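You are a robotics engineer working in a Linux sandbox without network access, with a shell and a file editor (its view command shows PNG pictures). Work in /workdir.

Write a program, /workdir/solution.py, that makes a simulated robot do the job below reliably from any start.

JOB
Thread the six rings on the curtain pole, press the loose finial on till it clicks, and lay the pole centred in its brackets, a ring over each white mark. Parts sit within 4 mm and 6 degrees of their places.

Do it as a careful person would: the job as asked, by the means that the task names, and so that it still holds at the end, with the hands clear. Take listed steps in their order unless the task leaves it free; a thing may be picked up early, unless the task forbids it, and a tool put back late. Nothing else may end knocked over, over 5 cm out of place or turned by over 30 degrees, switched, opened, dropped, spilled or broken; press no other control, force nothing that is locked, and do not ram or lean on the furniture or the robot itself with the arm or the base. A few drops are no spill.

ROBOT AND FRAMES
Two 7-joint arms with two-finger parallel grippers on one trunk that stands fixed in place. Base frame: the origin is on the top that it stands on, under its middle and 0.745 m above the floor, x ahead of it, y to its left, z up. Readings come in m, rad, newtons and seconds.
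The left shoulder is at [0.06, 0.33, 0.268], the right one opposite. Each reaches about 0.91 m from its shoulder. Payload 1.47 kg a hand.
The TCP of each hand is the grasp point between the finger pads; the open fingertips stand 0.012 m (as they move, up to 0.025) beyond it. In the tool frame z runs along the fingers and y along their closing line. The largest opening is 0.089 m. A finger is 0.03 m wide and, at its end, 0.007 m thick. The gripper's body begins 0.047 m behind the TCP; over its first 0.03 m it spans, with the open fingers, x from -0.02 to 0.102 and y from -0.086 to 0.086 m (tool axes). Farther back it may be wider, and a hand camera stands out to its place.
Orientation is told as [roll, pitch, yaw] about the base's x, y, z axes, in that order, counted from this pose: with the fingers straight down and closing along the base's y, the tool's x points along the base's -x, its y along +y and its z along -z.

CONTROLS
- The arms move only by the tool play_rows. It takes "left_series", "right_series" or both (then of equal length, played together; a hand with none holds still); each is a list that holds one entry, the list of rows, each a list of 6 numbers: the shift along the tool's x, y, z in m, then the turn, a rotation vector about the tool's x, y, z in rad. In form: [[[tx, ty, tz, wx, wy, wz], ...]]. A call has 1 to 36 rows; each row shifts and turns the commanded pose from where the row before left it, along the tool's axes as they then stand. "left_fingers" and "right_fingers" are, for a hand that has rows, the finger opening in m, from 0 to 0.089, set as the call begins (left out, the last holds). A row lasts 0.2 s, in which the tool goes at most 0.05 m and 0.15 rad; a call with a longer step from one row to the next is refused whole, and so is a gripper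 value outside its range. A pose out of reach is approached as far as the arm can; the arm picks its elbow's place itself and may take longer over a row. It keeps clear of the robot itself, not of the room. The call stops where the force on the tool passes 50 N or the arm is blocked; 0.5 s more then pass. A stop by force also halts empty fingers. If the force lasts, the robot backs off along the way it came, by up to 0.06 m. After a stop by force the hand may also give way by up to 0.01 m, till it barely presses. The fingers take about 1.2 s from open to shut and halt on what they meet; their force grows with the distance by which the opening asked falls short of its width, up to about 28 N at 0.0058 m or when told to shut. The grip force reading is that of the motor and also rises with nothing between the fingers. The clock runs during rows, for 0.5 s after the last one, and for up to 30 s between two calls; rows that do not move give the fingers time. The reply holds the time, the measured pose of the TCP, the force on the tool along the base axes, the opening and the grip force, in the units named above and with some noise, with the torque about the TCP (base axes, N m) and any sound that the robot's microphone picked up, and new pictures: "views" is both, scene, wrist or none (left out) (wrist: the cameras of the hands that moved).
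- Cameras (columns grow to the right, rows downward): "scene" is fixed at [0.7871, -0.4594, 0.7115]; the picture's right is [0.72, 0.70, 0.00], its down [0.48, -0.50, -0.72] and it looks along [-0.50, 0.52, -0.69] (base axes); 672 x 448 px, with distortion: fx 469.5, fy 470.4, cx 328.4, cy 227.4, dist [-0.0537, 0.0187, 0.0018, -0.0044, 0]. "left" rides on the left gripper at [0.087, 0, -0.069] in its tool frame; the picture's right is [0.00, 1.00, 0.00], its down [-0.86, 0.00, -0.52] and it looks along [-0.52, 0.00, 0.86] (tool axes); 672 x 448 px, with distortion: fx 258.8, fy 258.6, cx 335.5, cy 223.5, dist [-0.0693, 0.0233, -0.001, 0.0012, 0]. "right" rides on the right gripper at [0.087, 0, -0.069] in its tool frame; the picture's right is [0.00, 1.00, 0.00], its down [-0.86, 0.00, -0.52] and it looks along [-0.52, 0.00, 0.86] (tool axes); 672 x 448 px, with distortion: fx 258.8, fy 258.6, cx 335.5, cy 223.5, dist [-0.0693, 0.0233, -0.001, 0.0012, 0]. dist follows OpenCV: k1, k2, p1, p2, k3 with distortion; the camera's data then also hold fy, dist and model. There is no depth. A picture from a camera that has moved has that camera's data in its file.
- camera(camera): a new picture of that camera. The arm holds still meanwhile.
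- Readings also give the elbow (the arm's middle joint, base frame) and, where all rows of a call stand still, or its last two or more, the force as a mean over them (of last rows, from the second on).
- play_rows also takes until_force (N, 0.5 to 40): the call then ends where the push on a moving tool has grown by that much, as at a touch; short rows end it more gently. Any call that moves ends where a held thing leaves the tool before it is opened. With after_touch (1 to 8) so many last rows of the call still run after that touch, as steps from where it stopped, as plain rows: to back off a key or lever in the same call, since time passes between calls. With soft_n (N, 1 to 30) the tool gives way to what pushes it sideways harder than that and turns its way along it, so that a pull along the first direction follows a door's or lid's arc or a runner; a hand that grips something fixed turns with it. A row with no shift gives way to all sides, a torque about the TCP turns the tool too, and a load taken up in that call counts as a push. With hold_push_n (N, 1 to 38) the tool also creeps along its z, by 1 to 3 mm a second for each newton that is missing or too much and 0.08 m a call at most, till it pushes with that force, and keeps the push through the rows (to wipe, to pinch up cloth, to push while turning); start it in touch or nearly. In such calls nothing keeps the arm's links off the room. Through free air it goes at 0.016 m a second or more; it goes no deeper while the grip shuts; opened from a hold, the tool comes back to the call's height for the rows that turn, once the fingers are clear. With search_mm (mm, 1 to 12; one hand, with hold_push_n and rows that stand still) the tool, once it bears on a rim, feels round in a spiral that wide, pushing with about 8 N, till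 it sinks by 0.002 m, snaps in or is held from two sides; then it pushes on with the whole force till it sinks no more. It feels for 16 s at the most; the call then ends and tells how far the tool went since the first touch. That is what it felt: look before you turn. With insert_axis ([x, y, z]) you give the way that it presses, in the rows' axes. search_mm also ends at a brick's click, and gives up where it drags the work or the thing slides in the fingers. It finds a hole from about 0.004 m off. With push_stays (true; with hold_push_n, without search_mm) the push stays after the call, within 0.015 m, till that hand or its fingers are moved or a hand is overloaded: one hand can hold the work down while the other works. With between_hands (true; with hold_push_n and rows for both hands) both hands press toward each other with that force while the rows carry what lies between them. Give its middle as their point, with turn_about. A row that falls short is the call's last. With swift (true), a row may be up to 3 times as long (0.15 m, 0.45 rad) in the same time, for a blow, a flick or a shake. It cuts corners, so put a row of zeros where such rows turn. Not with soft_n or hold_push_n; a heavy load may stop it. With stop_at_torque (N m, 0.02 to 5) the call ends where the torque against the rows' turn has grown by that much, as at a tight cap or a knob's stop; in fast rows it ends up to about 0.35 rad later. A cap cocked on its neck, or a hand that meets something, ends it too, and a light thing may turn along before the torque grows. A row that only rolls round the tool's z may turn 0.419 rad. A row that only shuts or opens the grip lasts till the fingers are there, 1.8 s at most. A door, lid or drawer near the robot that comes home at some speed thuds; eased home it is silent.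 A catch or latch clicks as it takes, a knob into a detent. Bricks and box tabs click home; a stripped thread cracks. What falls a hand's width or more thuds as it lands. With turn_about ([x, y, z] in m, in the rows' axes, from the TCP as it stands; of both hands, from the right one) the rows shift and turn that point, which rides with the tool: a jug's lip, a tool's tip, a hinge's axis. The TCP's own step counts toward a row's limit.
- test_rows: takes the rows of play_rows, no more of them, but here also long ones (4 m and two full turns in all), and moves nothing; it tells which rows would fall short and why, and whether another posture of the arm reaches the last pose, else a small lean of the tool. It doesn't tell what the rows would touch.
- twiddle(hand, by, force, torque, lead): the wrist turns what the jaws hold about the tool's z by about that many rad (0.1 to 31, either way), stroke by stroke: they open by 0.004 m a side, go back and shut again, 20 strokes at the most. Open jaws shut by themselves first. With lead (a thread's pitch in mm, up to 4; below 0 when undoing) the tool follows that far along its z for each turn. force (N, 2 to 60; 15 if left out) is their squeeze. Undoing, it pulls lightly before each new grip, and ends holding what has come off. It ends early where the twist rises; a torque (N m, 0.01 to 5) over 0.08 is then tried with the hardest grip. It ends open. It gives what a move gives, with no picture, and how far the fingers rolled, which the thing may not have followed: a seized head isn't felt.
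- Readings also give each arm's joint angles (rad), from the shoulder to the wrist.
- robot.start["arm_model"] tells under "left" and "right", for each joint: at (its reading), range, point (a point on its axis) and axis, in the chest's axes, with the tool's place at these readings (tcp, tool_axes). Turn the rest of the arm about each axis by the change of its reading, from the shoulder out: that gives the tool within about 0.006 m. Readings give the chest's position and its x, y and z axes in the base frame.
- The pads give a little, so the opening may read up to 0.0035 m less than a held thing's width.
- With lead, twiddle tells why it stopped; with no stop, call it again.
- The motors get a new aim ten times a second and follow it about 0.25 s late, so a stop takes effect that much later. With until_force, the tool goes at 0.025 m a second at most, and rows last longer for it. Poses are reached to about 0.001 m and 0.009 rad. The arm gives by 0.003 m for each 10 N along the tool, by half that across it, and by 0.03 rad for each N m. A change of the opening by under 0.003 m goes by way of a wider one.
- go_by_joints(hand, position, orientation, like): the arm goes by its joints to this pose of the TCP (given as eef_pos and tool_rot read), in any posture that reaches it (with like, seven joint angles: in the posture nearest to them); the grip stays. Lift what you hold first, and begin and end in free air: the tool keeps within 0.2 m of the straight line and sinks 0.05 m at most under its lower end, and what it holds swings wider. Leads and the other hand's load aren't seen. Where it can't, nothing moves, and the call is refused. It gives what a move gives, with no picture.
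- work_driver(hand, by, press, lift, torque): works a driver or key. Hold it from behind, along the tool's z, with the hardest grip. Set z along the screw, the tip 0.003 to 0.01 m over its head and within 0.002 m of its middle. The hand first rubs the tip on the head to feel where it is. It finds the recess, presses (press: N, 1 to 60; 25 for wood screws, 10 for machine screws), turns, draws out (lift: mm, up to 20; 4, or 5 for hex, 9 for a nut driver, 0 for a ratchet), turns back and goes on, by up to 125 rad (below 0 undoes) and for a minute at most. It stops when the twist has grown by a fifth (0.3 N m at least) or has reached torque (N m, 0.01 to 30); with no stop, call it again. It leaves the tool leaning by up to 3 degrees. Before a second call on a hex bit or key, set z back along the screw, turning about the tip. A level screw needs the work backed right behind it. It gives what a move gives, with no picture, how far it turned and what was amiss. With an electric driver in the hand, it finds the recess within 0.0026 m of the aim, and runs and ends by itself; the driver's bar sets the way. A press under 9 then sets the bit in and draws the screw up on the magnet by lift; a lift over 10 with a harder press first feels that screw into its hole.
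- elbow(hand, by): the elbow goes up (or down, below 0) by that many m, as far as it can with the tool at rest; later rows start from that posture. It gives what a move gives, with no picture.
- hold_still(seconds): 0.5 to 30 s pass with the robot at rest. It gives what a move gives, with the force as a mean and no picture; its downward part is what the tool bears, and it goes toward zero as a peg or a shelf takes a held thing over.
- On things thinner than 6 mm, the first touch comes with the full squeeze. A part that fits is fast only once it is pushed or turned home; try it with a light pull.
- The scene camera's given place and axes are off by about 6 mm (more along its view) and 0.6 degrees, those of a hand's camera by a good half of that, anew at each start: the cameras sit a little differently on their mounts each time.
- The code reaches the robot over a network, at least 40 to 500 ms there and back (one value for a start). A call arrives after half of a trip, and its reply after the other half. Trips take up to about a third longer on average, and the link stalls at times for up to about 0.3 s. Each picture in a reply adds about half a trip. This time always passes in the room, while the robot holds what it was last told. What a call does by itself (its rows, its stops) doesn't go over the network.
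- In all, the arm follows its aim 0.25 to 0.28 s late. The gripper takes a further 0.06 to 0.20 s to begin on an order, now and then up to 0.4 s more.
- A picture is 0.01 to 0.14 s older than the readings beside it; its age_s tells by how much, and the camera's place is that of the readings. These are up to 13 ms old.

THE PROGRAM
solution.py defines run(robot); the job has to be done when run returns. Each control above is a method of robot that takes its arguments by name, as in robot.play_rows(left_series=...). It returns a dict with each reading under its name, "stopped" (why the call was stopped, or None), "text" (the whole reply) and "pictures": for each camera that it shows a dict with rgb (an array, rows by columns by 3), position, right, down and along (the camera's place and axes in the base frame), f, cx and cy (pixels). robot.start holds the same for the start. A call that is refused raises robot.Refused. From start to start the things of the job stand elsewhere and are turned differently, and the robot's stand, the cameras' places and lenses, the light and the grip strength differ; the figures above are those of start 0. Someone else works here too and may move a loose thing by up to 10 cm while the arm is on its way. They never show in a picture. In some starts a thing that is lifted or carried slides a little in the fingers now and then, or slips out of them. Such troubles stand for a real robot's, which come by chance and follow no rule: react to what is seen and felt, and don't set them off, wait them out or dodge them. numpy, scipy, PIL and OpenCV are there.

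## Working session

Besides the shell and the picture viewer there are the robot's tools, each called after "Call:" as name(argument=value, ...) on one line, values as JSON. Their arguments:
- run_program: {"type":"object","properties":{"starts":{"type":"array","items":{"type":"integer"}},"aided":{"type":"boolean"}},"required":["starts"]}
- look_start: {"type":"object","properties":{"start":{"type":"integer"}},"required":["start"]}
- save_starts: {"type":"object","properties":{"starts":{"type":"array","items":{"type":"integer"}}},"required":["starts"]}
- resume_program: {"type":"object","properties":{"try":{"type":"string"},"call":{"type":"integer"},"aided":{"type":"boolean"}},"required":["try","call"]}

Start 0 reads:
clock: 0.0
left_eef_pos: [0.4466, 0.411, 0.3323]
left_tool_rot: [0.0, 0.0, 0.0]
left_ft_force: [-0.5, -0.1, 0.0]
left_moment: [0.0, 0.01, 0.03]
left_width: 0.0888
left_grip_force: 0.0
left_joint angles: [-0.642, -0.309, 0.368, 2.033, 0.112, 1.398, 2.833]
left_elbow: [0.0347, 0.2899, 0.5605]
right_eef_pos: [0.4601, -0.0502, 0.3522]
right_tool_rot: [0.0, 0.0, 0.0]
right_ft_force: [0.2, 0.0, 0.0]
right_moment: [-0.04, 0.01, -0.01]
right_width: 0.0887
right_grip_force: 0.0
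right_joint angles: [0.487, 0.037, 0.126, 1.642, -0.005, 1.463, -2.527]
right_elbow: [0.1127, -0.2954, 0.559]
chest position: [-0.0, -0.0003, 0.2681]
chest axes: [[1.0, -0.0002, 0.0], [0.0002, 1.0, 0.0], [0.0, 0.0, 1.0]]
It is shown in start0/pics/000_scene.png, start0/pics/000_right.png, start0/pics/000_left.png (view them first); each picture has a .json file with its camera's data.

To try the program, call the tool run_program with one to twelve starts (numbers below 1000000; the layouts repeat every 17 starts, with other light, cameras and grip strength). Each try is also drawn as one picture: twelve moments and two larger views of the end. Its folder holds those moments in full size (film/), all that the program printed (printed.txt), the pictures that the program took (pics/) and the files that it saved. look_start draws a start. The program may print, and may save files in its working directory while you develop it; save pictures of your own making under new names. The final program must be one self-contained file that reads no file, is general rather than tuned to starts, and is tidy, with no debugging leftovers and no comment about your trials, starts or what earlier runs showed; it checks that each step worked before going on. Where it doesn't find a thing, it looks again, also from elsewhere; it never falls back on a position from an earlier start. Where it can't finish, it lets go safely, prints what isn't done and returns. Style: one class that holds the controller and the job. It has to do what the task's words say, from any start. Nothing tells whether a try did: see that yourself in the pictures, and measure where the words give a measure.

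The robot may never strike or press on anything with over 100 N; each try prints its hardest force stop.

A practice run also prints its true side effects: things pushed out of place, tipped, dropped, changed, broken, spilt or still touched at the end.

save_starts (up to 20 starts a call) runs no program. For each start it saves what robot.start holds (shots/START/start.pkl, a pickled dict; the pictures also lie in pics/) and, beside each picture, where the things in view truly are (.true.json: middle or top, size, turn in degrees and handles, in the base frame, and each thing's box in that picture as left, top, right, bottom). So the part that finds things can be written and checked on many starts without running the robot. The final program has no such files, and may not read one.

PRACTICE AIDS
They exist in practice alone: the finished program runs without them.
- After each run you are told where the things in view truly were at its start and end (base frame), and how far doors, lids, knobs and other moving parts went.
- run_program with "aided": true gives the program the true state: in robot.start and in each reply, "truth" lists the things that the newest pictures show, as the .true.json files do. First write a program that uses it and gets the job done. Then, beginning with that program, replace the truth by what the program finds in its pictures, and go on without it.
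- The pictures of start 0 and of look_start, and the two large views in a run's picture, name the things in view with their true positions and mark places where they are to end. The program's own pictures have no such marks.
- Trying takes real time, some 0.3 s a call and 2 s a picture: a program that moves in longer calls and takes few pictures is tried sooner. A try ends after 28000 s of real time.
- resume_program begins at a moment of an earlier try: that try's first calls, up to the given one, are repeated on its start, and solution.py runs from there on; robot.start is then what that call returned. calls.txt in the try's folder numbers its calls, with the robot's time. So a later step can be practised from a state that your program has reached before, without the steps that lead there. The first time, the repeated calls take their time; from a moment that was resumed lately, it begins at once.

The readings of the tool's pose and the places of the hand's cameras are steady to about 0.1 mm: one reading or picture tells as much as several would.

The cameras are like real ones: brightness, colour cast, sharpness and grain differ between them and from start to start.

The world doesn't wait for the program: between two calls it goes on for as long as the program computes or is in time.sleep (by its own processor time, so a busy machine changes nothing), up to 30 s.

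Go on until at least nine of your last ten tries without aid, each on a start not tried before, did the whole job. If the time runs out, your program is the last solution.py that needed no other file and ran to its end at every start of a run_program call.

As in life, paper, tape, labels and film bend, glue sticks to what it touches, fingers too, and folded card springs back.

```bash
cd /workdir; ls -laR . | head -50; cat start0/pics/*.json; nproc; free -g; python3 -c "import cv2, scipy, numpy, sys; print(cv2.__version__, scipy.__version__, numpy.__version__, sys.version)"
```

```text
.:
total 16
drwxr-xr-x  4 agent agent 4096 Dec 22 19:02 .
drwxr-xr-x 22 root  root  4096 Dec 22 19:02 ..
drwxr-xr-x  2 agent agent 4096 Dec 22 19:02 pics
drwxr-xr-x  3 agent agent 4096 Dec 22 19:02 start0

./pics:
total 8
drwxr-xr-x 2 agent agent 4096 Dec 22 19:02 .
drwxr-xr-x 4 agent agent 4096 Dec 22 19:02 ..

./start0:
total 12
drwxr-xr-x 3 agent agent 4096 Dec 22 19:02 .
drwxr-xr-x 4 agent agent 4096 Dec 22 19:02 ..
drwxr-xr-x 2 agent agent 4096 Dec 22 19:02 pics

./start0/pics:
total 1064
drwxr-xr-x 2 agent agent   4096 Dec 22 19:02 .
drwxr-xr-x 3 agent agent   4096 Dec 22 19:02 ..
-rw-r--r-- 1 agent agent    273 Jan  1  1970 000_left.json
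-rw-r--r-- 1 agent agent 335681 Jan  1  1970 000_left.png
-rw-r--r-- 1 agent agent    271 Jan  1  1970 000_right.json
-rw-r--r-- 1 agent agent 341992 Jan  1  1970 000_right.png
-rw-r--r-- 1 agent agent    274 Jan  1  1970 000_scene.json
-rw-r--r-- 1 agent agent 385177 Jan  1  1970 000_scene.png
{"position": [0.3598, 0.4103, 0.4028], "right": [0.0001, 1.0, 0.0008], "down": [0.8562, -0.0005, 0.5165], "along": [0.5165, 0.0007, -0.8562], "f": 258.8, "cx": 335.5, "cy": 223.5, "fy": 258.6, "dist": [-0.0693, 0.0233, -0.001, 0.0012, 0], "model": "radial", "age_s": 0.122}{"position": [0.3739, -0.0497, 0.4214], "right": [0.0, 1.0, 0.0008], "down": [0.8561, -0.0004, 0.5169], "along": [0.5169, 0.0007, -0.8561], "f": 258.8, "cx": 335.5, "cy": 223.5, "fy": 258.6, "dist": [-0.0693, 0.0233, -0.001, 0.0012, 0], "model": "radial", "age_s": 0.105}{"position": [0.7871, -0.4594, 0.7115], "right": [0.7188, 0.6952, 0.0], "down": [0.481, -0.4974, -0.722], "along": [-0.5019, 0.519, -0.6919], "f": 469.5, "cx": 328.4, "cy": 227.4, "fy": 470.4, "dist": [-0.0537, 0.0187, 0.0018, -0.0044, 0], "model": "radial", "age_s": 0.105}2
               total        used        free      shared  buff/cache   available
Mem:               3           0           3           0           0           3
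Swap:              0           0           0
4.12.0 1.16.1 2.3.5 3.13.15 (main, Aug  5 2026, 12:25:43) [GCC 15.3.0]
```

View /workdir/start0/pics/000_scene.png

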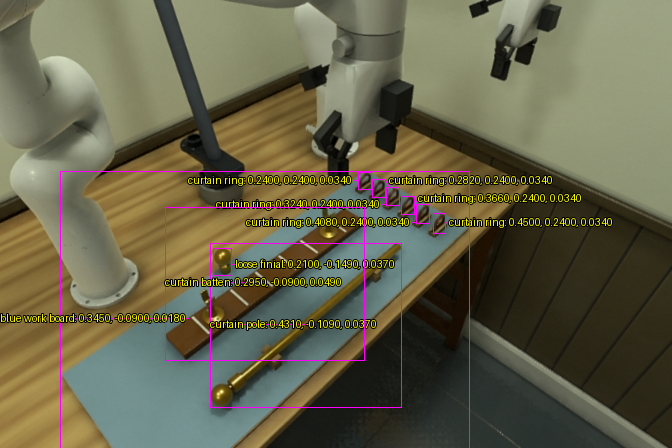

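View /workdir/start0/pics/000_right.png

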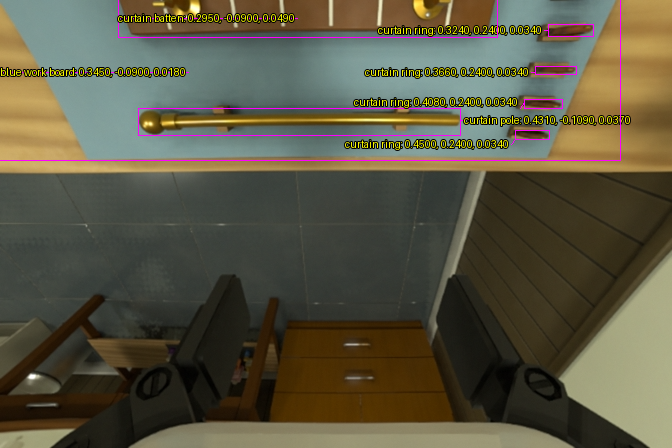

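View /workdir/start0/pics/000_left.png

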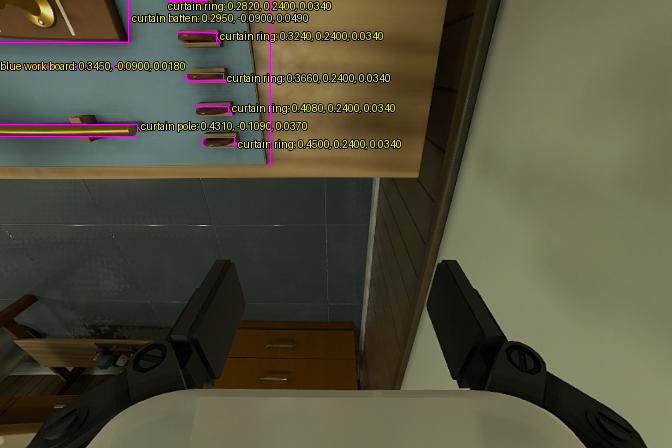

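Call:
save_starts(starts=[0,1,2,3,4,5,6,7,8,9,10,11,12,13,14,15,16])

```text
shots/0: start.pkl, pics/000_scene.true.json, pics/000_right.true.json, pics/000_left.true.json
shots/1: start.pkl, pics/000_scene.true.json, pics/000_right.true.json, pics/000_left.true.json
shots/2: start.pkl, pics/000_scene.true.json, pics/000_right.true.json, pics/000_left.true.json
shots/3: start.pkl, pics/000_scene.true.json, pics/000_right.true.json, pics/000_left.true.json
shots/4: start.pkl, pics/000_scene.true.json, pics/000_right.true.json, pics/000_left.true.json
shots/5: start.pkl, pics/000_scene.true.json, pics/000_right.true.json, pics/000_left.true.json
shots/6: start.pkl, pics/000_scene.true.json, pics/000_right.true.json, pics/000_left.true.json
shots/7: start.pkl, pics/000_scene.true.json, pics/000_right.true.json, pics/000_left.true.json
shots/8: start.pkl, pics/000_scene.true.json, pics/000_right.true.json, pics/000_left.true.json
shots/9: start.pkl, pics/000_scene.true.json, pics/000_right.true.json, pics/000_left.true.json
shots/10: start.pkl, pics/000_scene.true.json, pics/000_right.true.json, pics/000_left.true.json
shots/11: start.pkl, pics/000_scene.true.json, pics/000_right.true.json, pics/000_left.true.json
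shots/12: start.pkl, pics/000_scene.true.json, pics/000_right.true.json, pics/000_left.true.json
shots/13: start.pkl, pics/000_scene.true.json, pics/000_right.true.json, pics/000_left.true.json
shots/14: start.pkl, pics/000_scene.true.json, pics/000_right.true.json, pics/000_left.true.json
shots/15: start.pkl, pics/000_scene.true.json, pics/000_right.true.json, pics/000_left.true.json
shots/16: start.pkl, pics/000_scene.true.json, pics/000_right.true.json, pics/000_left.true.json
```

```bash
cd /workdir; ls shots/0 shots/0/pics; cat shots/0/pics/000_scene.true.json; echo; python3 -c "
import pickle
s=pickle.load(open('shots/0/start.pkl','rb'))
for k,v in s.items():
    if k=='pictures':
        for c,p in v.items(): print(c,{a:(b if a!='rgb' else b.shape) for a,b in p.items()})
    else: print(k,':',v)
"
```

```text
shots/0:
pics
start.pkl

shots/0/pics:
000_left.json
000_left.png
000_left.true.json
000_right.json
000_right.png
000_right.true.json
000_scene.json
000_scene.png
000_scene.true.json
{"time_s": 0.0, "things": [{"name": "curtain pole", "centre": [0.431, -0.109, 0.037], "size": [0.034, 0.034, 0.458], "yaw": 180.0, "tilt": 90, "foot_top_z": [0.017, 0.057], "box": [210, 243, 401, 407]}, {"name": "curtain ring", "centre": [0.45, 0.24, 0.034], "size": [0.007, 0.043, 0.051], "yaw": 0.0, "tilt": 180, "foot_top_z": [0.009, 0.06], "box": [433, 213, 445, 233]}, {"name": "curtain ring", "centre": [0.408, 0.24, 0.034], "size": [0.007, 0.043, 0.051], "yaw": 0.0, "tilt": 180, "foot_top_z": [0.009, 0.06], "box": [416, 204, 429, 223]}, {"name": "curtain ring", "centre": [0.366, 0.24, 0.034], "size": [0.007, 0.043, 0.051], "yaw": 0.0, "tilt": 180, "foot_top_z": [0.009, 0.06], "box": [401, 196, 414, 214]}, {"name": "curtain ring", "centre": [0.324, 0.24, 0.034], "size": [0.007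, 0.043, 0.051], "yaw": 0.0, "tilt": 180, "foot_top_z": [0.009, 0.06], "box": [386, 187, 399, 205]}, {"name": "curtain ring", "centre": [0.282, 0.24, 0.034], "size": [0.007, 0.043, 0.051], "yaw": 0.0, "tilt": 180, "foot_top_z": [0.009, 0.06], "box": [372, 179, 385, 197]}, {"name": "curtain ring", "centre": [0.24, 0.24, 0.034], "size": [0.007, 0.043, 0.051], "yaw": 0.0, "tilt": 180, "foot_top_z": [0.009, 0.06], "box": [358, 172, 371, 189]}, {"name": "loose finial", "centre": [0.21, -0.149, 0.037], "size": [0.034, 0.034, 0.056], "yaw": 146.0, "tilt": 0, "foot_top_z": [0.009, 0.065], "box": [213, 248, 231, 275]}, {"name": "blue work board", "centre": [0.345, -0.09, 0.018], "size": [0.78, 0.3, 0.036], "yaw": 90.0, "tilt": 0, "foot_top_z": [0.0, 0.036], "box": [60, 171, 469, 464]}, {"name": "curtain batten", "centre": [0.295, -0.09, 0.049], "size": [0.46, 0.06, 0.079], "yaw": 90.0, "tilt": 0, "foot_top_z": [0.009, 0.088], "box": [165, 207, 364, 360]}]}
stopped : None
text : clock: 0.0
left_eef_pos: [0.4466, 0.411, 0.3323]
left_tool_rot: [0.0, 0.0, 0.0]
left_ft_force: [-0.5, -0.1, 0.0]
left_moment: [0.0, 0.01, 0.03]
left_width: 0.0888
left_grip_force: 0.0
left_joint angles: [-0.642, -0.309, 0.368, 2.033, 0.112, 1.398, 2.833]
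left_elbow: [0.0347, 0.2899, 0.5605]
right_eef_pos: [0.4601, -0.0502, 0.3522]
right_tool_rot: [0.0, 0.0, 0.0]
right_ft_force: [0.2, 0.0, 0.0]
right_moment: [-0.04, 0.01, -0.01]
right_width: 0.0887
right_grip_force: 0.0
right_joint angles: [0.487, 0.037, 0.126, 1.642, -0.005, 1.463, -2.527]
right_elbow: [0.1127, -0.2954, 0.559]
chest position: [-0.0, -0.0003, 0.2681]
chest axes: [[1.0, -0.0002, 0.0], [0.0002, 1.0, 0.0], [0.0, 0.0, 1.0]]
clock : 0.0
left_eef_pos : [0.4466, 0.411, 0.3323]
left_tool_rot : [0.0, 0.0, 0.0]
left_ft_force : [-0.5, -0.1, 0.0]
left_moment : [0.0, 0.01, 0.03]
left_width : 0.0888
left_grip_force : 0.0
left_joint angles : [-0.642, -0.309, 0.368, 2.033, 0.112, 1.398, 2.833]
left_elbow : [0.0347, 0.2899, 0.5605]
right_eef_pos : [0.4601, -0.0502, 0.3522]
right_tool_rot : [0.0, 0.0, 0.0]
right_ft_force : [0.2, 0.0, 0.0]
right_moment : [-0.04, 0.01, -0.01]
right_width : 0.0887
right_grip_force : 0.0
right_joint angles : [0.487, 0.037, 0.126, 1.642, -0.005, 1.463, -2.527]
right_elbow : [0.1127, -0.2954, 0.559]
chest position : [-0.0, -0.0003, 0.2681]
chest axes : [[1.0, -0.0002, 0.0], [0.0002, 1.0, 0.0], [0.0, 0.0, 1.0]]
scene {'position': array([ 0.7871, -0.4594,  0.7115]), 'right': array([0.7188, 0.6952, 0.    ]), 'down': array([ 0.481 , -0.4974, -0.722 ]), 'along': array([-0.5019,  0.519 , -0.6919]), 'f': 469.5, 'cx': 328.4, 'cy': 227.4, 'fy': 470.4, 'dist': array([-0.0537,  0.0187,  0.0018, -0.0044,  0.    ]), 'model': 'radial', 'age_s': 0.105, 'rgb': (448, 672, 3)}
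right {'position': array([ 0.3739, -0.0497,  0.4214]), 'right': array([0.e+00, 1.e+00, 8.e-04]), 'down': array([ 8.561e-01, -4.000e-04,  5.169e-01]), 'along': array([ 5.169e-01,  7.000e-04, -8.561e-01]), 'f': 258.8, 'cx': 335.5, 'cy': 223.5, 'fy': 258.6, 'dist': array([-0.0693,  0.0233, -0.001 ,  0.0012,  0.    ]), 'model': 'radial', 'age_s': 0.105, 'rgb': (448, 672, 3)}
left {'position': array([0.3598, 0.4103, 0.4028]), 'right': array([1.e-04, 1.e+00, 8.e-04]), 'down': array([ 8.562e-01, -5.000e-04,  5.165e-01]), 'along': array([ 5.165e-01,  7.000e-04, -8.562e-01]), 'f': 258.8, 'cx': 335.5, 'cy': 223.5, 'fy': 258.6, 'dist': array([-0.0693,  0.0233, -0.001 ,  0.0012,  0.    ]), 'model': 'radial', 'age_s': 0.122, 'rgb': (448, 672, 3)}
arm_model : {'left': {'at': [-0.64263, -0.30805, 0.36844, 2.03313, 0.11118, 1.39818, 2.83232], 'range': [[-3.05433, 3.05433], [-2.02458, 2.05949], [-3.05433, 3.05433], [-0.05236, 3.15905], [-3.05433, 3.05433], [-1.65806, 3.10669], [-3.05433, 3.05433]], 'point': [[0.06, 0.33, 0.0], [0.06, 0.33, 0.0], [-0.0111, 0.2768, 0.2792], [0.0376, 0.2896, 0.2941], [0.3742, 0.3881, 0.3111], [0.3742, 0.3881, 0.3111], [0.4466, 0.4112, 0.2141]], 'axis': [[0.0, 0.0, -1.0], [-0.5993, 0.8006, 0.0], [0.2428, 0.1817, -0.9529], [-0.2842, 0.9525, 0.1092], [-0.9384, -0.2997, 0.1719], [-0.3043, 0.9526, 0.0], [0.0002, 0.0001, 1.0]], 'slides': [False, False, False, False, False, False, False], 'tcp': [0.4465, 0.4112, 0.0643], 'tool_axes': [[-1.0, 0.0002, 0.0002], [0.0002, 1.0, -0.0001], [-0.0002, -0.0001, -1.0]]}, 'right': {'at': [0.48712, 0.03752, 0.12654, 1.64201, -0.00489, 1.46241, -2.52741], 'range': [[-3.05433, 3.05433], [-2.02458, 2.05949], [-3.05433, 3.05433], [-0.05236, 3.15905], [-3.05433, 3.05433], [-1.65806, 3.10669], [-3.05433, 3.05433]], 'point': [[0.06, -0.33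, 0.0], [0.06, -0.33, 0.0], [0.0697, -0.3249, 0.2928], [0.1126, -0.2947, 0.2909], [0.398, -0.094, 0.3309], [0.398, -0.094, 0.3309], [0.4601, -0.0502, 0.2339]], 'axis': [[0.0, 0.0, 1.0], [-0.468, 0.8837, 0.0], [0.0331, 0.0175, 0.9993], [-0.5757, 0.8176, 0.0047], [0.8126, 0.5728, -0.1081], [-0.5761, 0.8173, 0.0], [0.0001, 0.0, -1.0]], 'slides': [False, False, False, False, False, False, False], 'tcp': [0.4601, -0.0502, 0.0841], 'tool_axes': [[-1.0, 0.0002, -0.0001], [0.0002, 1.0, 0.0], [0.0001, 0.0, -1.0]]}}
```

```bash
cd /workdir; mkdir -p tmp; python3 -c "
from PIL import Image
for part in range(3):
    ims=[Image.open(f'shots/{i}/pics/000_scene.png') for i in range(part*6,min(17,part*6+6))]
    W=Image.new('RGB',(672*2,448*3))
    for k,im in enumerate(ims): W.paste(im,((k%2)*672,(k//2)*448))
    W.save(f'tmp/m{part}.png')
"
```

```text
(no output)
```

View /workdir/tmp/m0.png

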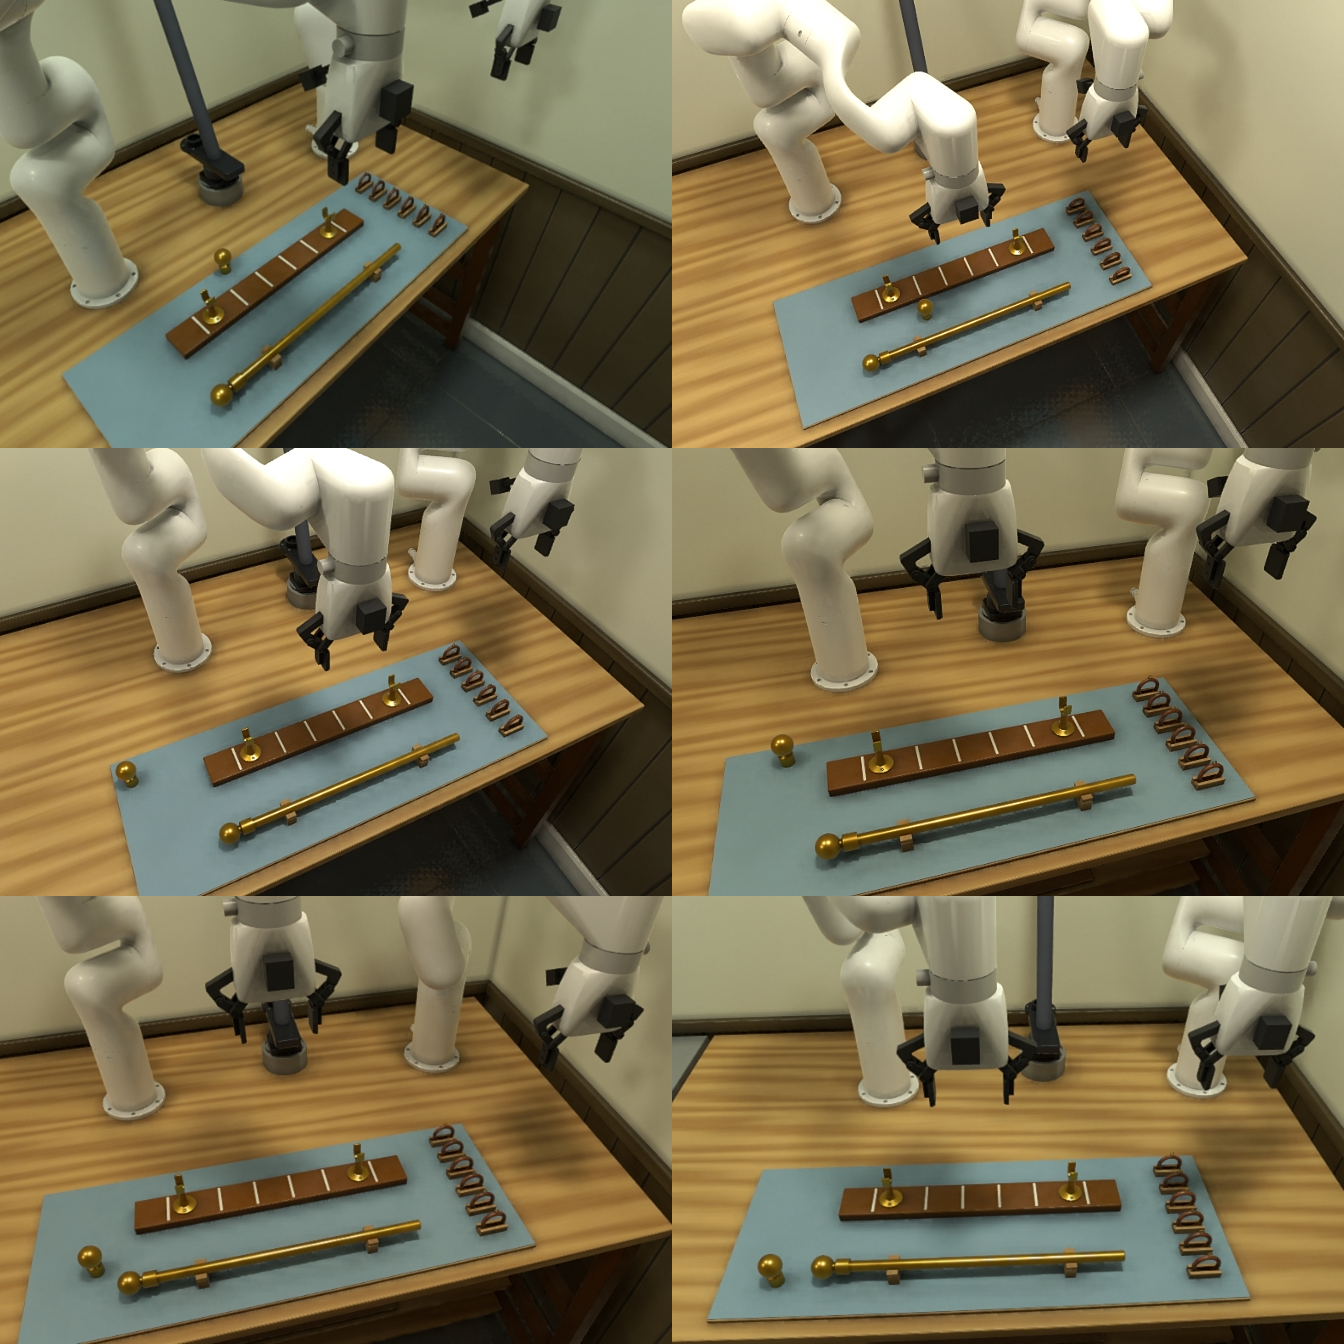

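```bash
cd /workdir; python3 -c "
import json,pickle
for i in range(17):
    t=json.load(open(f'shots/{i}/pics/000_scene.true.json'))['things']
    s=pickle.load(open(f'shots/{i}/start.pkl','rb'))
    print('---',i,'L',s['left_eef_pos'],'R',s['right_eef_pos'],'cam',s['scene']['position'], s['chest position'])
    rings=[x for x in t if x['name']=='curtain ring']
    print('  rings',len(rings),rings[0]['centre'],rings[-1]['centre'],rings[0]['yaw'],rings[0]['size'])
    for x in t:
        if x['name']!='curtain ring': print('  ',x['name'],x['centre'],x['size'],x['yaw'],x['tilt'])
"
```

```text
Traceback (most recent call last):
  File "<string>", line 6, in <module>
    print('---',i,'L',s['left_eef_pos'],'R',s['right_eef_pos'],'cam',s['scene']['position'], s['chest position'])
                                                                     ~^^^^^^^^^
KeyError: 'scene'
```

```bash
cd /workdir; python3 -c "
import json,pickle
for i in range(17):
    t=json.load(open(f'shots/{i}/pics/000_scene.true.json'))['things']
    s=pickle.load(open(f'shots/{i}/start.pkl','rb'))
    print('---',i,'L',s['left_eef_pos'],'R',s['right_eef_pos'],'cam',s['pictures']['scene']['position'], s['chest position'], s['arm_model']['left']['point'][0])
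    rings=[x for x in t if x['name']=='curtain ring']
    print('  rings',len(rings),rings[0]['centre'],rings[-1]['centre'],rings[0]['yaw'],rings[0]['size'])
    for x in t:
        if x['name']!='curtain ring': print('  ',x['name'],x['centre'],x['size'],x['yaw'],x['tilt'])
"
```

```text
--- 0 L [0.4466, 0.411, 0.3323] R [0.4601, -0.0502, 0.3522] cam [ 0.7871 -0.4594  0.7115] [-0.0, -0.0003, 0.2681] [0.06, 0.33, 0.0]
  rings 6 [0.45, 0.24, 0.034] [0.24, 0.24, 0.034] 0.0 [0.007, 0.043, 0.051]
   curtain pole [0.431, -0.109, 0.037] [0.034, 0.034, 0.458] 180.0 90
   loose finial [0.21, -0.149, 0.037] [0.034, 0.034, 0.056] 146.0 0
   blue work board [0.345, -0.09, 0.018] [0.78, 0.3, 0.036] 90.0 0
   curtain batten [0.295, -0.09, 0.049] [0.46, 0.06, 0.079] 90.0 0
--- 1 L [0.397, 0.2374, 0.2866] R [0.4543, -0.088, 0.271] cam [ 1.043  -0.2729  1.1306] [-0.0001, -0.0, 0.2681] [0.06, 0.33, 0.0]
  rings 6 [0.55, 0.24, 0.034] [0.34, 0.24, 0.034] 0.0 [0.007, 0.043, 0.051]
   curtain pole [0.531, -0.109, 0.037] [0.034, 0.034, 0.458] 180.0 90
   loose finial [0.463, -0.183, 0.037] [0.034, 0.034, 0.056] -146.0 0
   curtain batten [0.395, -0.09, 0.049] [0.46, 0.06, 0.079] 90.0 0
   blue work board [0.445, -0.09, 0.018] [0.78, 0.3, 0.036] 90.0 0
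--- 2 L [0.3939, 0.2427, 0.3051] R [0.4474, -0.1183, 0.2688] cam [ 0.9184 -0.3835  0.8076] [0.0001, -0.0001, 0.2681] [0.06, 0.33, 0.0]
  rings 6 [0.55, 0.19, 0.034] [0.34, 0.19, 0.034] 0.0 [0.007, 0.043, 0.051]
   curtain pole [0.531, -0.159, 0.037] [0.034, 0.034, 0.458] 180.0 90
   loose finial [0.351, -0.498, 0.037] [0.034, 0.034, 0.056] 25.0 0
   curtain batten [0.395, -0.14, 0.049] [0.46, 0.06, 0.079] 90.0 0
   blue work board [0.445, -0.14, 0.018] [0.78, 0.3, 0.036] 90.0 0
--- 3 L [0.4052, 0.2239, 0.3203] R [0.3667, -0.1375, 0.3089] cam [ 0.9774 -0.2642  0.6815] [-0.0001, -0.0, 0.2678] [0.06, 0.33, 0.0]
  rings 6 [0.5, 0.19, 0.034] [0.29, 0.19, 0.034] 0.0 [0.007, 0.043, 0.051]
   curtain pole [0.481, -0.159, 0.037] [0.034, 0.034, 0.458] 180.0 90
   loose finial [0.284, -0.431, 0.037] [0.034, 0.034, 0.056] -26.0 0
   curtain batten [0.345, -0.14, 0.049] [0.46, 0.06, 0.079] 90.0 0
   blue work board [0.395, -0.14, 0.018] [0.78, 0.3, 0.036] 90.0 0
--- 4 L [0.457, 0.3711, 0.2671] R [0.3869, -0.0608, 0.338] cam [ 1.0254 -0.1461  0.7377] [0.0001, 0.0, 0.268] [0.06, 0.33, 0.0]
  rings 6 [0.55, 0.24, 0.034] [0.34, 0.24, 0.034] 0.0 [0.007, 0.043, 0.051]
   curtain pole [0.531, -0.109, 0.037] [0.034, 0.034, 0.458] 180.0 90
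   loose finial [0.48, -0.377, 0.037] [0.034, 0.034, 0.056] 145.0 0
   curtain batten [0.395, -0.09, 0.049] [0.46, 0.06, 0.079] 90.0 0
   blue work board [0.445, -0.09, 0.018] [0.78, 0.3, 0.036] 90.0 0
--- 5 L [0.4021, 0.2289, 0.263] R [0.438, -0.1497, 0.2767] cam [ 1.0281 -0.1334  0.7318] [-0.0001, -0.0001, 0.2682] [0.06, 0.33, 0.0]
  rings 6 [0.55, 0.19, 0.034] [0.34, 0.19, 0.034] 0.0 [0.007, 0.043, 0.051]
   curtain pole [0.531, -0.159, 0.037] [0.034, 0.034, 0.458] 180.0 90
   loose finial [0.534, -0.444, 0.037] [0.034, 0.034, 0.056] -83.0 0
   curtain batten [0.395, -0.14, 0.049] [0.46, 0.06, 0.079] 90.0 0
   blue work board [0.445, -0.14, 0.018] [0.78, 0.3, 0.036] 90.0 0
--- 6 L [0.3658, 0.2834, 0.3307] R [0.3783, -0.1007, 0.3253] cam [ 1.0843 -0.3431  0.6821] [0.0001, 0.0001, 0.2679] [0.06, 0.33, 0.0]
  rings 6 [0.55, 0.24, 0.034] [0.34, 0.24, 0.034] 0.0 [0.007, 0.043, 0.051]
   curtain pole [0.531, -0.109, 0.037] [0.034, 0.034, 0.458] 180.0 90
   loose finial [0.355, -0.538, 0.028] [0.034, 0.034, 0.056] -49.0 0
   curtain batten [0.395, -0.09, 0.049] [0.46, 0.06, 0.079] 90.0 0
   blue work board [0.445, -0.09, 0.018] [0.78, 0.3, 0.036] 90.0 0
--- 7 L [0.4819, 0.4251, 0.2989] R [0.3834, -0.0791, 0.2893] cam [ 0.9582 -0.3383  0.6948] [-0.0001, -0.0, 0.268] [0.06, 0.33, 0.0]
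  rings 6 [0.5, 0.24, 0.034] [0.29, 0.24, 0.034] 0.0 [0.007, 0.043, 0.051]
   curtain pole [0.481, -0.109, 0.037] [0.034, 0.034, 0.458] 180.0 90
   loose finial [0.392, -0.375, 0.037] [0.034, 0.034, 0.056] -173.0 0
   curtain batten [0.345, -0.09, 0.049] [0.46, 0.06, 0.079] 90.0 0
   blue work board [0.395, -0.09, 0.018] [0.78, 0.3, 0.036] 90.0 0
--- 8 L [0.4141, 0.2065, 0.2557] R [0.3656, -0.1401, 0.3275] cam [ 0.7323 -0.4251  0.864 ] [0.0, 0.0001, 0.2682] [0.06, 0.33, 0.0]
  rings 6 [0.55, 0.19, 0.034] [0.34, 0.19, 0.034] 0.0 [0.007, 0.043, 0.051]
   curtain pole [0.531, -0.159, 0.037] [0.034, 0.034, 0.458] 180.0 90
   loose finial [0.315, -0.216, 0.037] [0.034, 0.034, 0.056] 178.0 0
   curtain batten [0.395, -0.14, 0.049] [0.46, 0.06, 0.079] 90.0 0
   blue work board [0.445, -0.14, 0.018] [0.78, 0.3, 0.036] 90.0 0
--- 9 L [0.411, 0.2128, 0.2916] R [0.4164, -0.2019, 0.2946] cam [ 1.2262 -0.2831  0.9532] [-0.0001, 0.0, 0.268] [0.06, 0.33, 0.0]
  rings 6 [0.5, 0.14, 0.034] [0.29, 0.14, 0.034] 0.0 [0.007, 0.043, 0.051]
   curtain pole [0.481, -0.209, 0.037] [0.034, 0.034, 0.458] 180.0 90
   loose finial [0.451, -0.478, 0.037] [0.034, 0.034, 0.056] 176.0 0
   curtain batten [0.345, -0.19, 0.049] [0.46, 0.06, 0.079] 90.0 0
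   blue work board [0.395, -0.19, 0.018] [0.78, 0.3, 0.036] 90.0 0
--- 10 L [0.4103, 0.2138, 0.2544] R [0.3852, -0.0708, 0.3247] cam [ 1.0464 -0.0971  0.6856] [-0.0001, -0.0002, 0.268] [0.06, 0.33, 0.0]
  rings 6 [0.5, 0.19, 0.034] [0.29, 0.19, 0.034] 0.0 [0.007, 0.043, 0.051]
   curtain pole [0.481, -0.159, 0.037] [0.034, 0.034, 0.458] 180.0 90
   loose finial [0.401, -0.561, 0.015] [0.034, 0.034, 0.056] 13.0 82
   curtain batten [0.345, -0.14, 0.049] [0.46, 0.06, 0.079] 90.0 0
   blue work board [0.395, -0.14, 0.018] [0.78, 0.3, 0.036] 90.0 0
--- 11 L [0.417, 0.2007, 0.2822] R [0.4393, -0.1457, 0.2827] cam [ 0.9231 -0.2302  0.7579] [-0.0, -0.0002, 0.268] [0.06, 0.33, 0.0]
  rings 6 [0.5, 0.14, 0.034] [0.29, 0.14, 0.034] 0.0 [0.007, 0.043, 0.051]
   curtain pole [0.481, -0.209, 0.037] [0.034, 0.034, 0.458] 180.0 90
   loose finial [0.416, -0.378, 0.037] [0.034, 0.034, 0.056] -31.0 0
   curtain batten [0.345, -0.19, 0.049] [0.46, 0.06, 0.079] 90.0 0
   blue work board [0.395, -0.19, 0.018] [0.78, 0.3, 0.036] 90.0 0
--- 12 L [0.4261, 0.3221, 0.2756] R [0.3905, -0.0309, 0.2963] cam [0.8679 0.1528 0.7986] [-0.0, 0.0001, 0.2679] [0.06, 0.33, 0.0]
  rings 6 [0.5, 0.24, 0.034] [0.29, 0.24, 0.034] 0.0 [0.007, 0.043, 0.051]
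   curtain pole [0.481, -0.109, 0.037] [0.034, 0.034, 0.458] 180.0 90
   loose finial [0.353, -0.439, 0.037] [0.034, 0.034, 0.056] -96.0 0
   curtain batten [0.345, -0.09, 0.049] [0.46, 0.06, 0.079] 90.0 0
   blue work board [0.395, -0.09, 0.018] [0.78, 0.3, 0.036] 90.0 0
--- 13 L [0.3881, 0.2518, 0.3184] R [0.4525, -0.097, 0.2832] cam [ 1.1733 -0.4215  0.9921] [0.0, -0.0, 0.2681] [0.06, 0.33, 0.0]
  rings 6 [0.55, 0.19, 0.034] [0.34, 0.19, 0.034] 0.0 [0.007, 0.043, 0.051]
   curtain pole [0.531, -0.159, 0.037] [0.034, 0.034, 0.458] 180.0 90
   loose finial [0.324, -0.292, 0.037] [0.034, 0.034, 0.056] 61.0 0
   curtain batten [0.395, -0.14, 0.049] [0.46, 0.06, 0.079] 90.0 0
   blue work board [0.445, -0.14, 0.018] [0.78, 0.3, 0.036] 90.0 0
--- 14 L [0.3991, 0.2344, 0.2709] R [0.3728, -0.1182, 0.296] cam [ 0.9336 -0.232   0.7433] [0.0001, 0.0001, 0.268] [0.06, 0.33, 0.0]
  rings 6 [0.45, 0.19, 0.034] [0.24, 0.19, 0.034] 0.0 [0.007, 0.043, 0.051]
   curtain pole [0.431, -0.159, 0.037] [0.034, 0.034, 0.458] 180.0 90
   loose finial [0.408, -0.508, 0.037] [0.034, 0.034, 0.056] -85.0 0
   curtain batten [0.295, -0.14, 0.049] [0.46, 0.06, 0.079] 90.0 0
   blue work board [0.345, -0.14, 0.018] [0.78, 0.3, 0.036] 90.0 0
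--- 15 L [0.3565, 0.1623, 0.3493] R [0.4513, -0.103, 0.2606] cam [ 1.096  -0.2603  0.726 ] [0.0001, -0.0001, 0.268] [0.06, 0.33, 0.0]
  rings 6 [0.55, 0.19, 0.034] [0.34, 0.19, 0.034] 0.0 [0.007, 0.043, 0.051]
   curtain pole [0.531, -0.159, 0.037] [0.034, 0.034, 0.458] 180.0 90
   loose finial [0.412, -0.602, 0.028] [0.034, 0.034, 0.056] 13.0 0
   curtain batten [0.395, -0.14, 0.049] [0.46, 0.06, 0.079] 90.0 0
   blue work board [0.445, -0.14, 0.018] [0.78, 0.3, 0.036] 90.0 0
--- 16 L [0.3563, 0.2954, 0.3504] R [0.4586, -0.0623, 0.2732] cam [ 1.3152 -0.2891  0.9044] [0.0, 0.0002, 0.268] [0.06, 0.33, 0.0]
  rings 6 [0.55, 0.29, 0.034] [0.34, 0.29, 0.034] 0.0 [0.007, 0.043, 0.051]
   curtain pole [0.531, -0.059, 0.037] [0.034, 0.034, 0.458] 180.0 90
   loose finial [0.481, -0.382, 0.037] [0.034, 0.034, 0.056] 139.0 0
   curtain batten [0.395, -0.04, 0.049] [0.46, 0.06, 0.079] 90.0 0
   blue work board [0.445, -0.04, 0.018] [0.78, 0.3, 0.036] 90.0 0
```

View /workdir/tmp/m1.png

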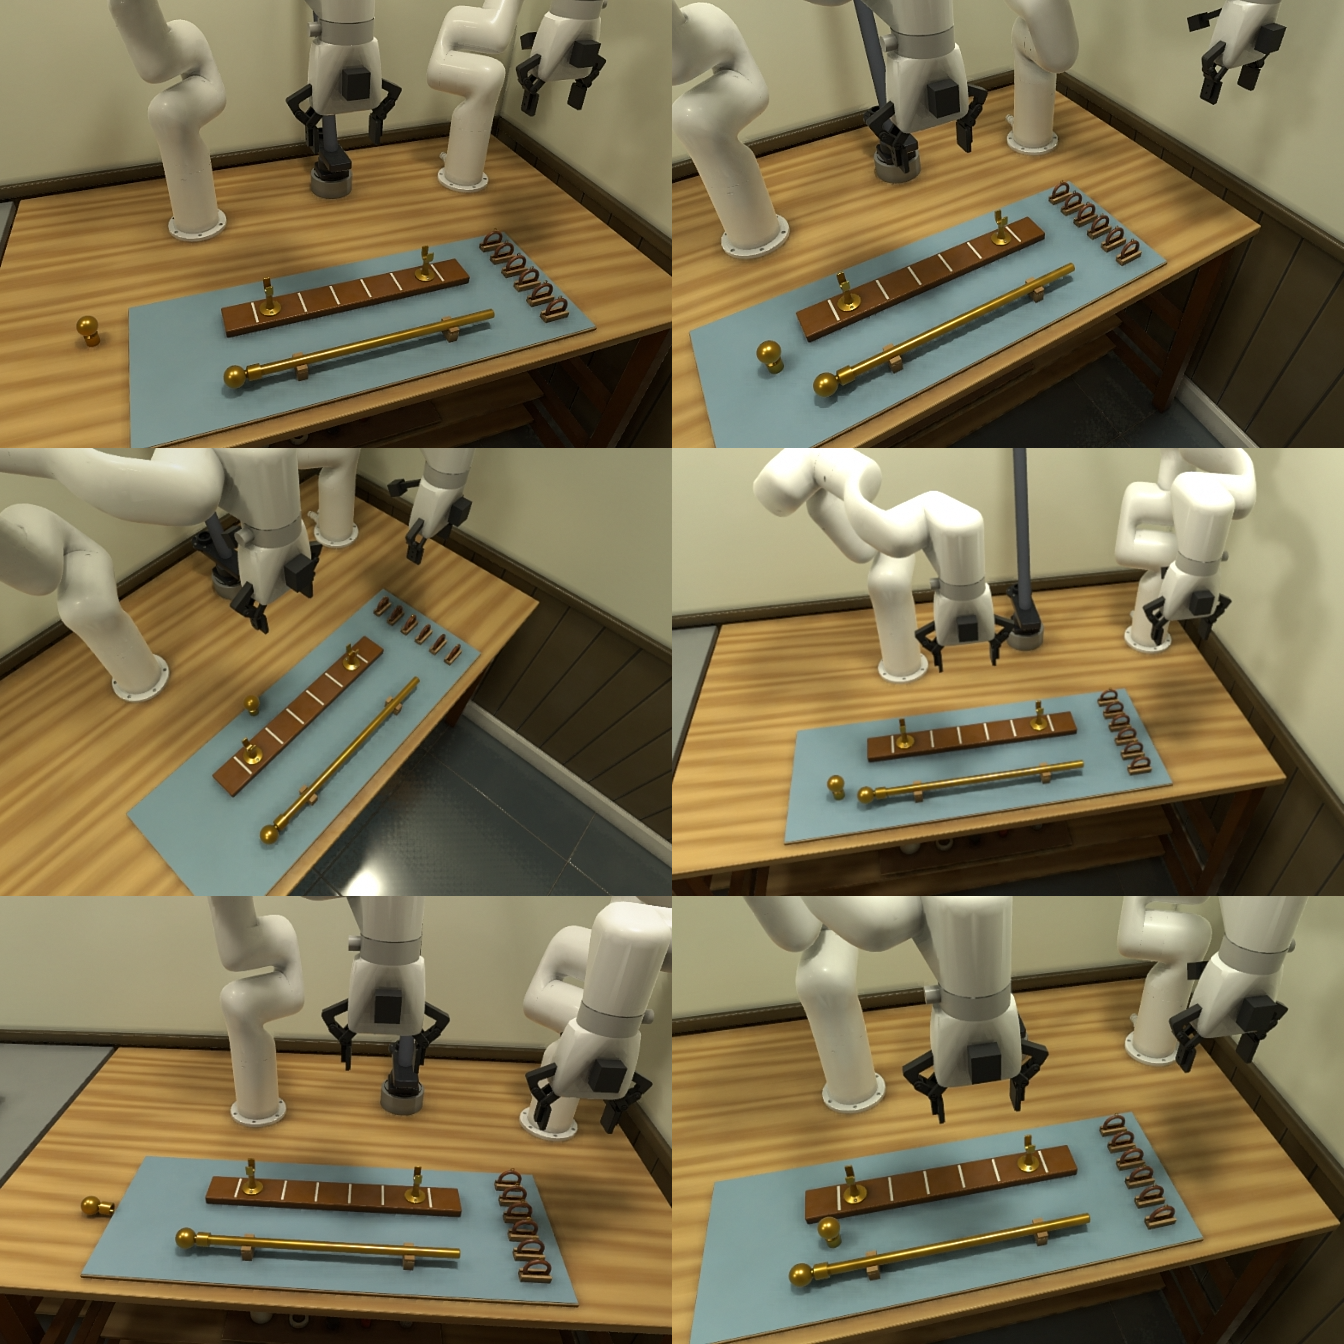

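View /workdir/tmp/m2.png

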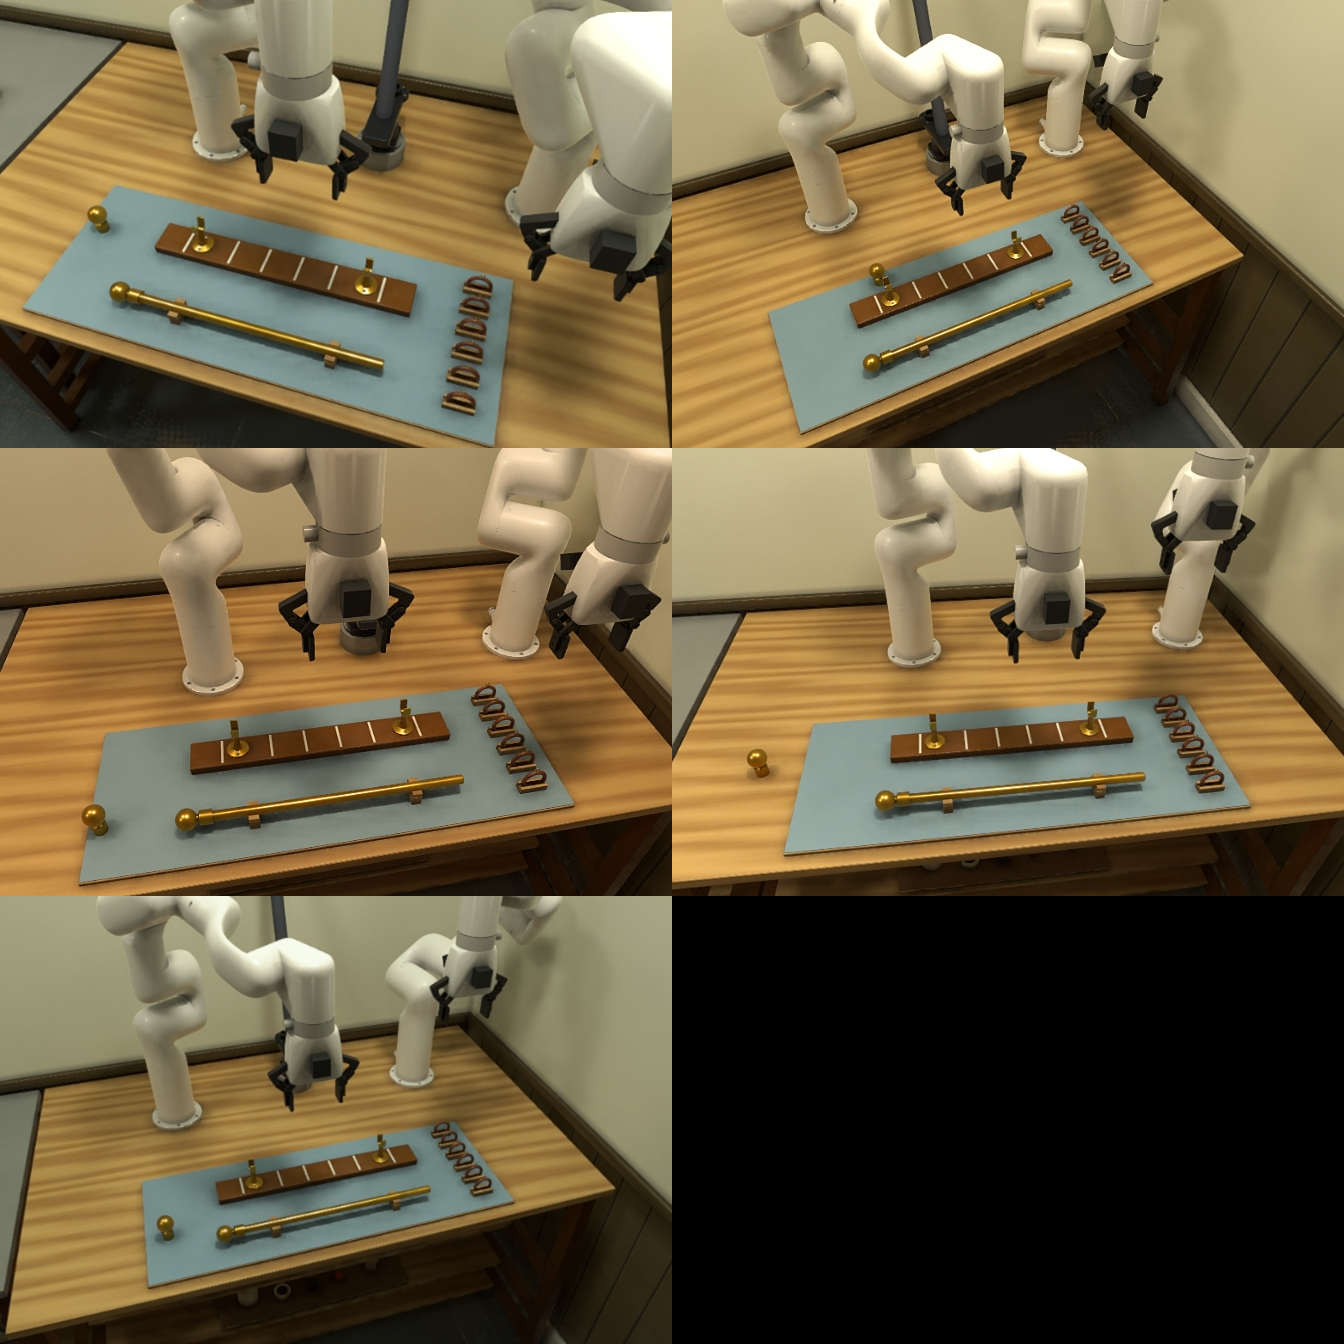

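Call:
look_start(start=14)

```text
clock: 0.0
left_eef_pos: [0.3991, 0.2344, 0.2709]
left_tool_rot: [0.0, 0.0, 0.0]
left_ft_force: [-0.4, 0.2, -0.2]
left_moment: [0.03, 0.01, 0.01]
left_width: 0.089
left_grip_force: 0.1
left_joint angles: [0.635, -0.449, -0.305, 2.327, -0.138, 1.248, -2.74]
left_elbow: [0.002, 0.3892, 0.5531]
right_eef_pos: [0.3728, -0.1182, 0.296]
right_tool_rot: [0.002, 0.002, 0.0]
right_ft_force: [0.2, -0.5, -0.5]
right_moment: [0.03, 0.01, 0.01]
right_width: 0.089
right_grip_force: 0.0
right_joint angles: [1.0, -0.365, -0.346, 2.187, -0.124, 1.304, -2.433]
right_elbow: [0.0435, -0.3885, 0.5599]
chest position: [0.0001, 0.0001, 0.268]
chest axes: [[1.0, -0.0002, 0.0], [0.0002, 1.0, 0.0], [0.0, 0.0, 1.0]]
pictures: runs/002_start14/pics/000_scene.png, runs/002_start14/pics/000_right.png, runs/002_start14/pics/000_left.png
```

```bash
cd /workdir; python3 -c "
from PIL import Image
im=Image.open('shots/14/pics/000_scene.png').crop((60,220,600,420)).resize((1620,600),Image.LANCZOS)
im2=Image.open('shots/12/pics/000_scene.png').crop((330,240,530,430)).resize((800,760),Image.LANCZOS)
im3=Image.open('shots/0/pics/000_scene.png').crop((160,230,360,420)).resize((800,760),Image.LANCZOS)
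W=Image.new('RGB',(1620,1360)); W.paste(im,(0,0)); W.paste(im2,(0,600)); W.paste(im3,(810,600)); W.save('tmp/z.png')
"
```

```text
(no output)
```

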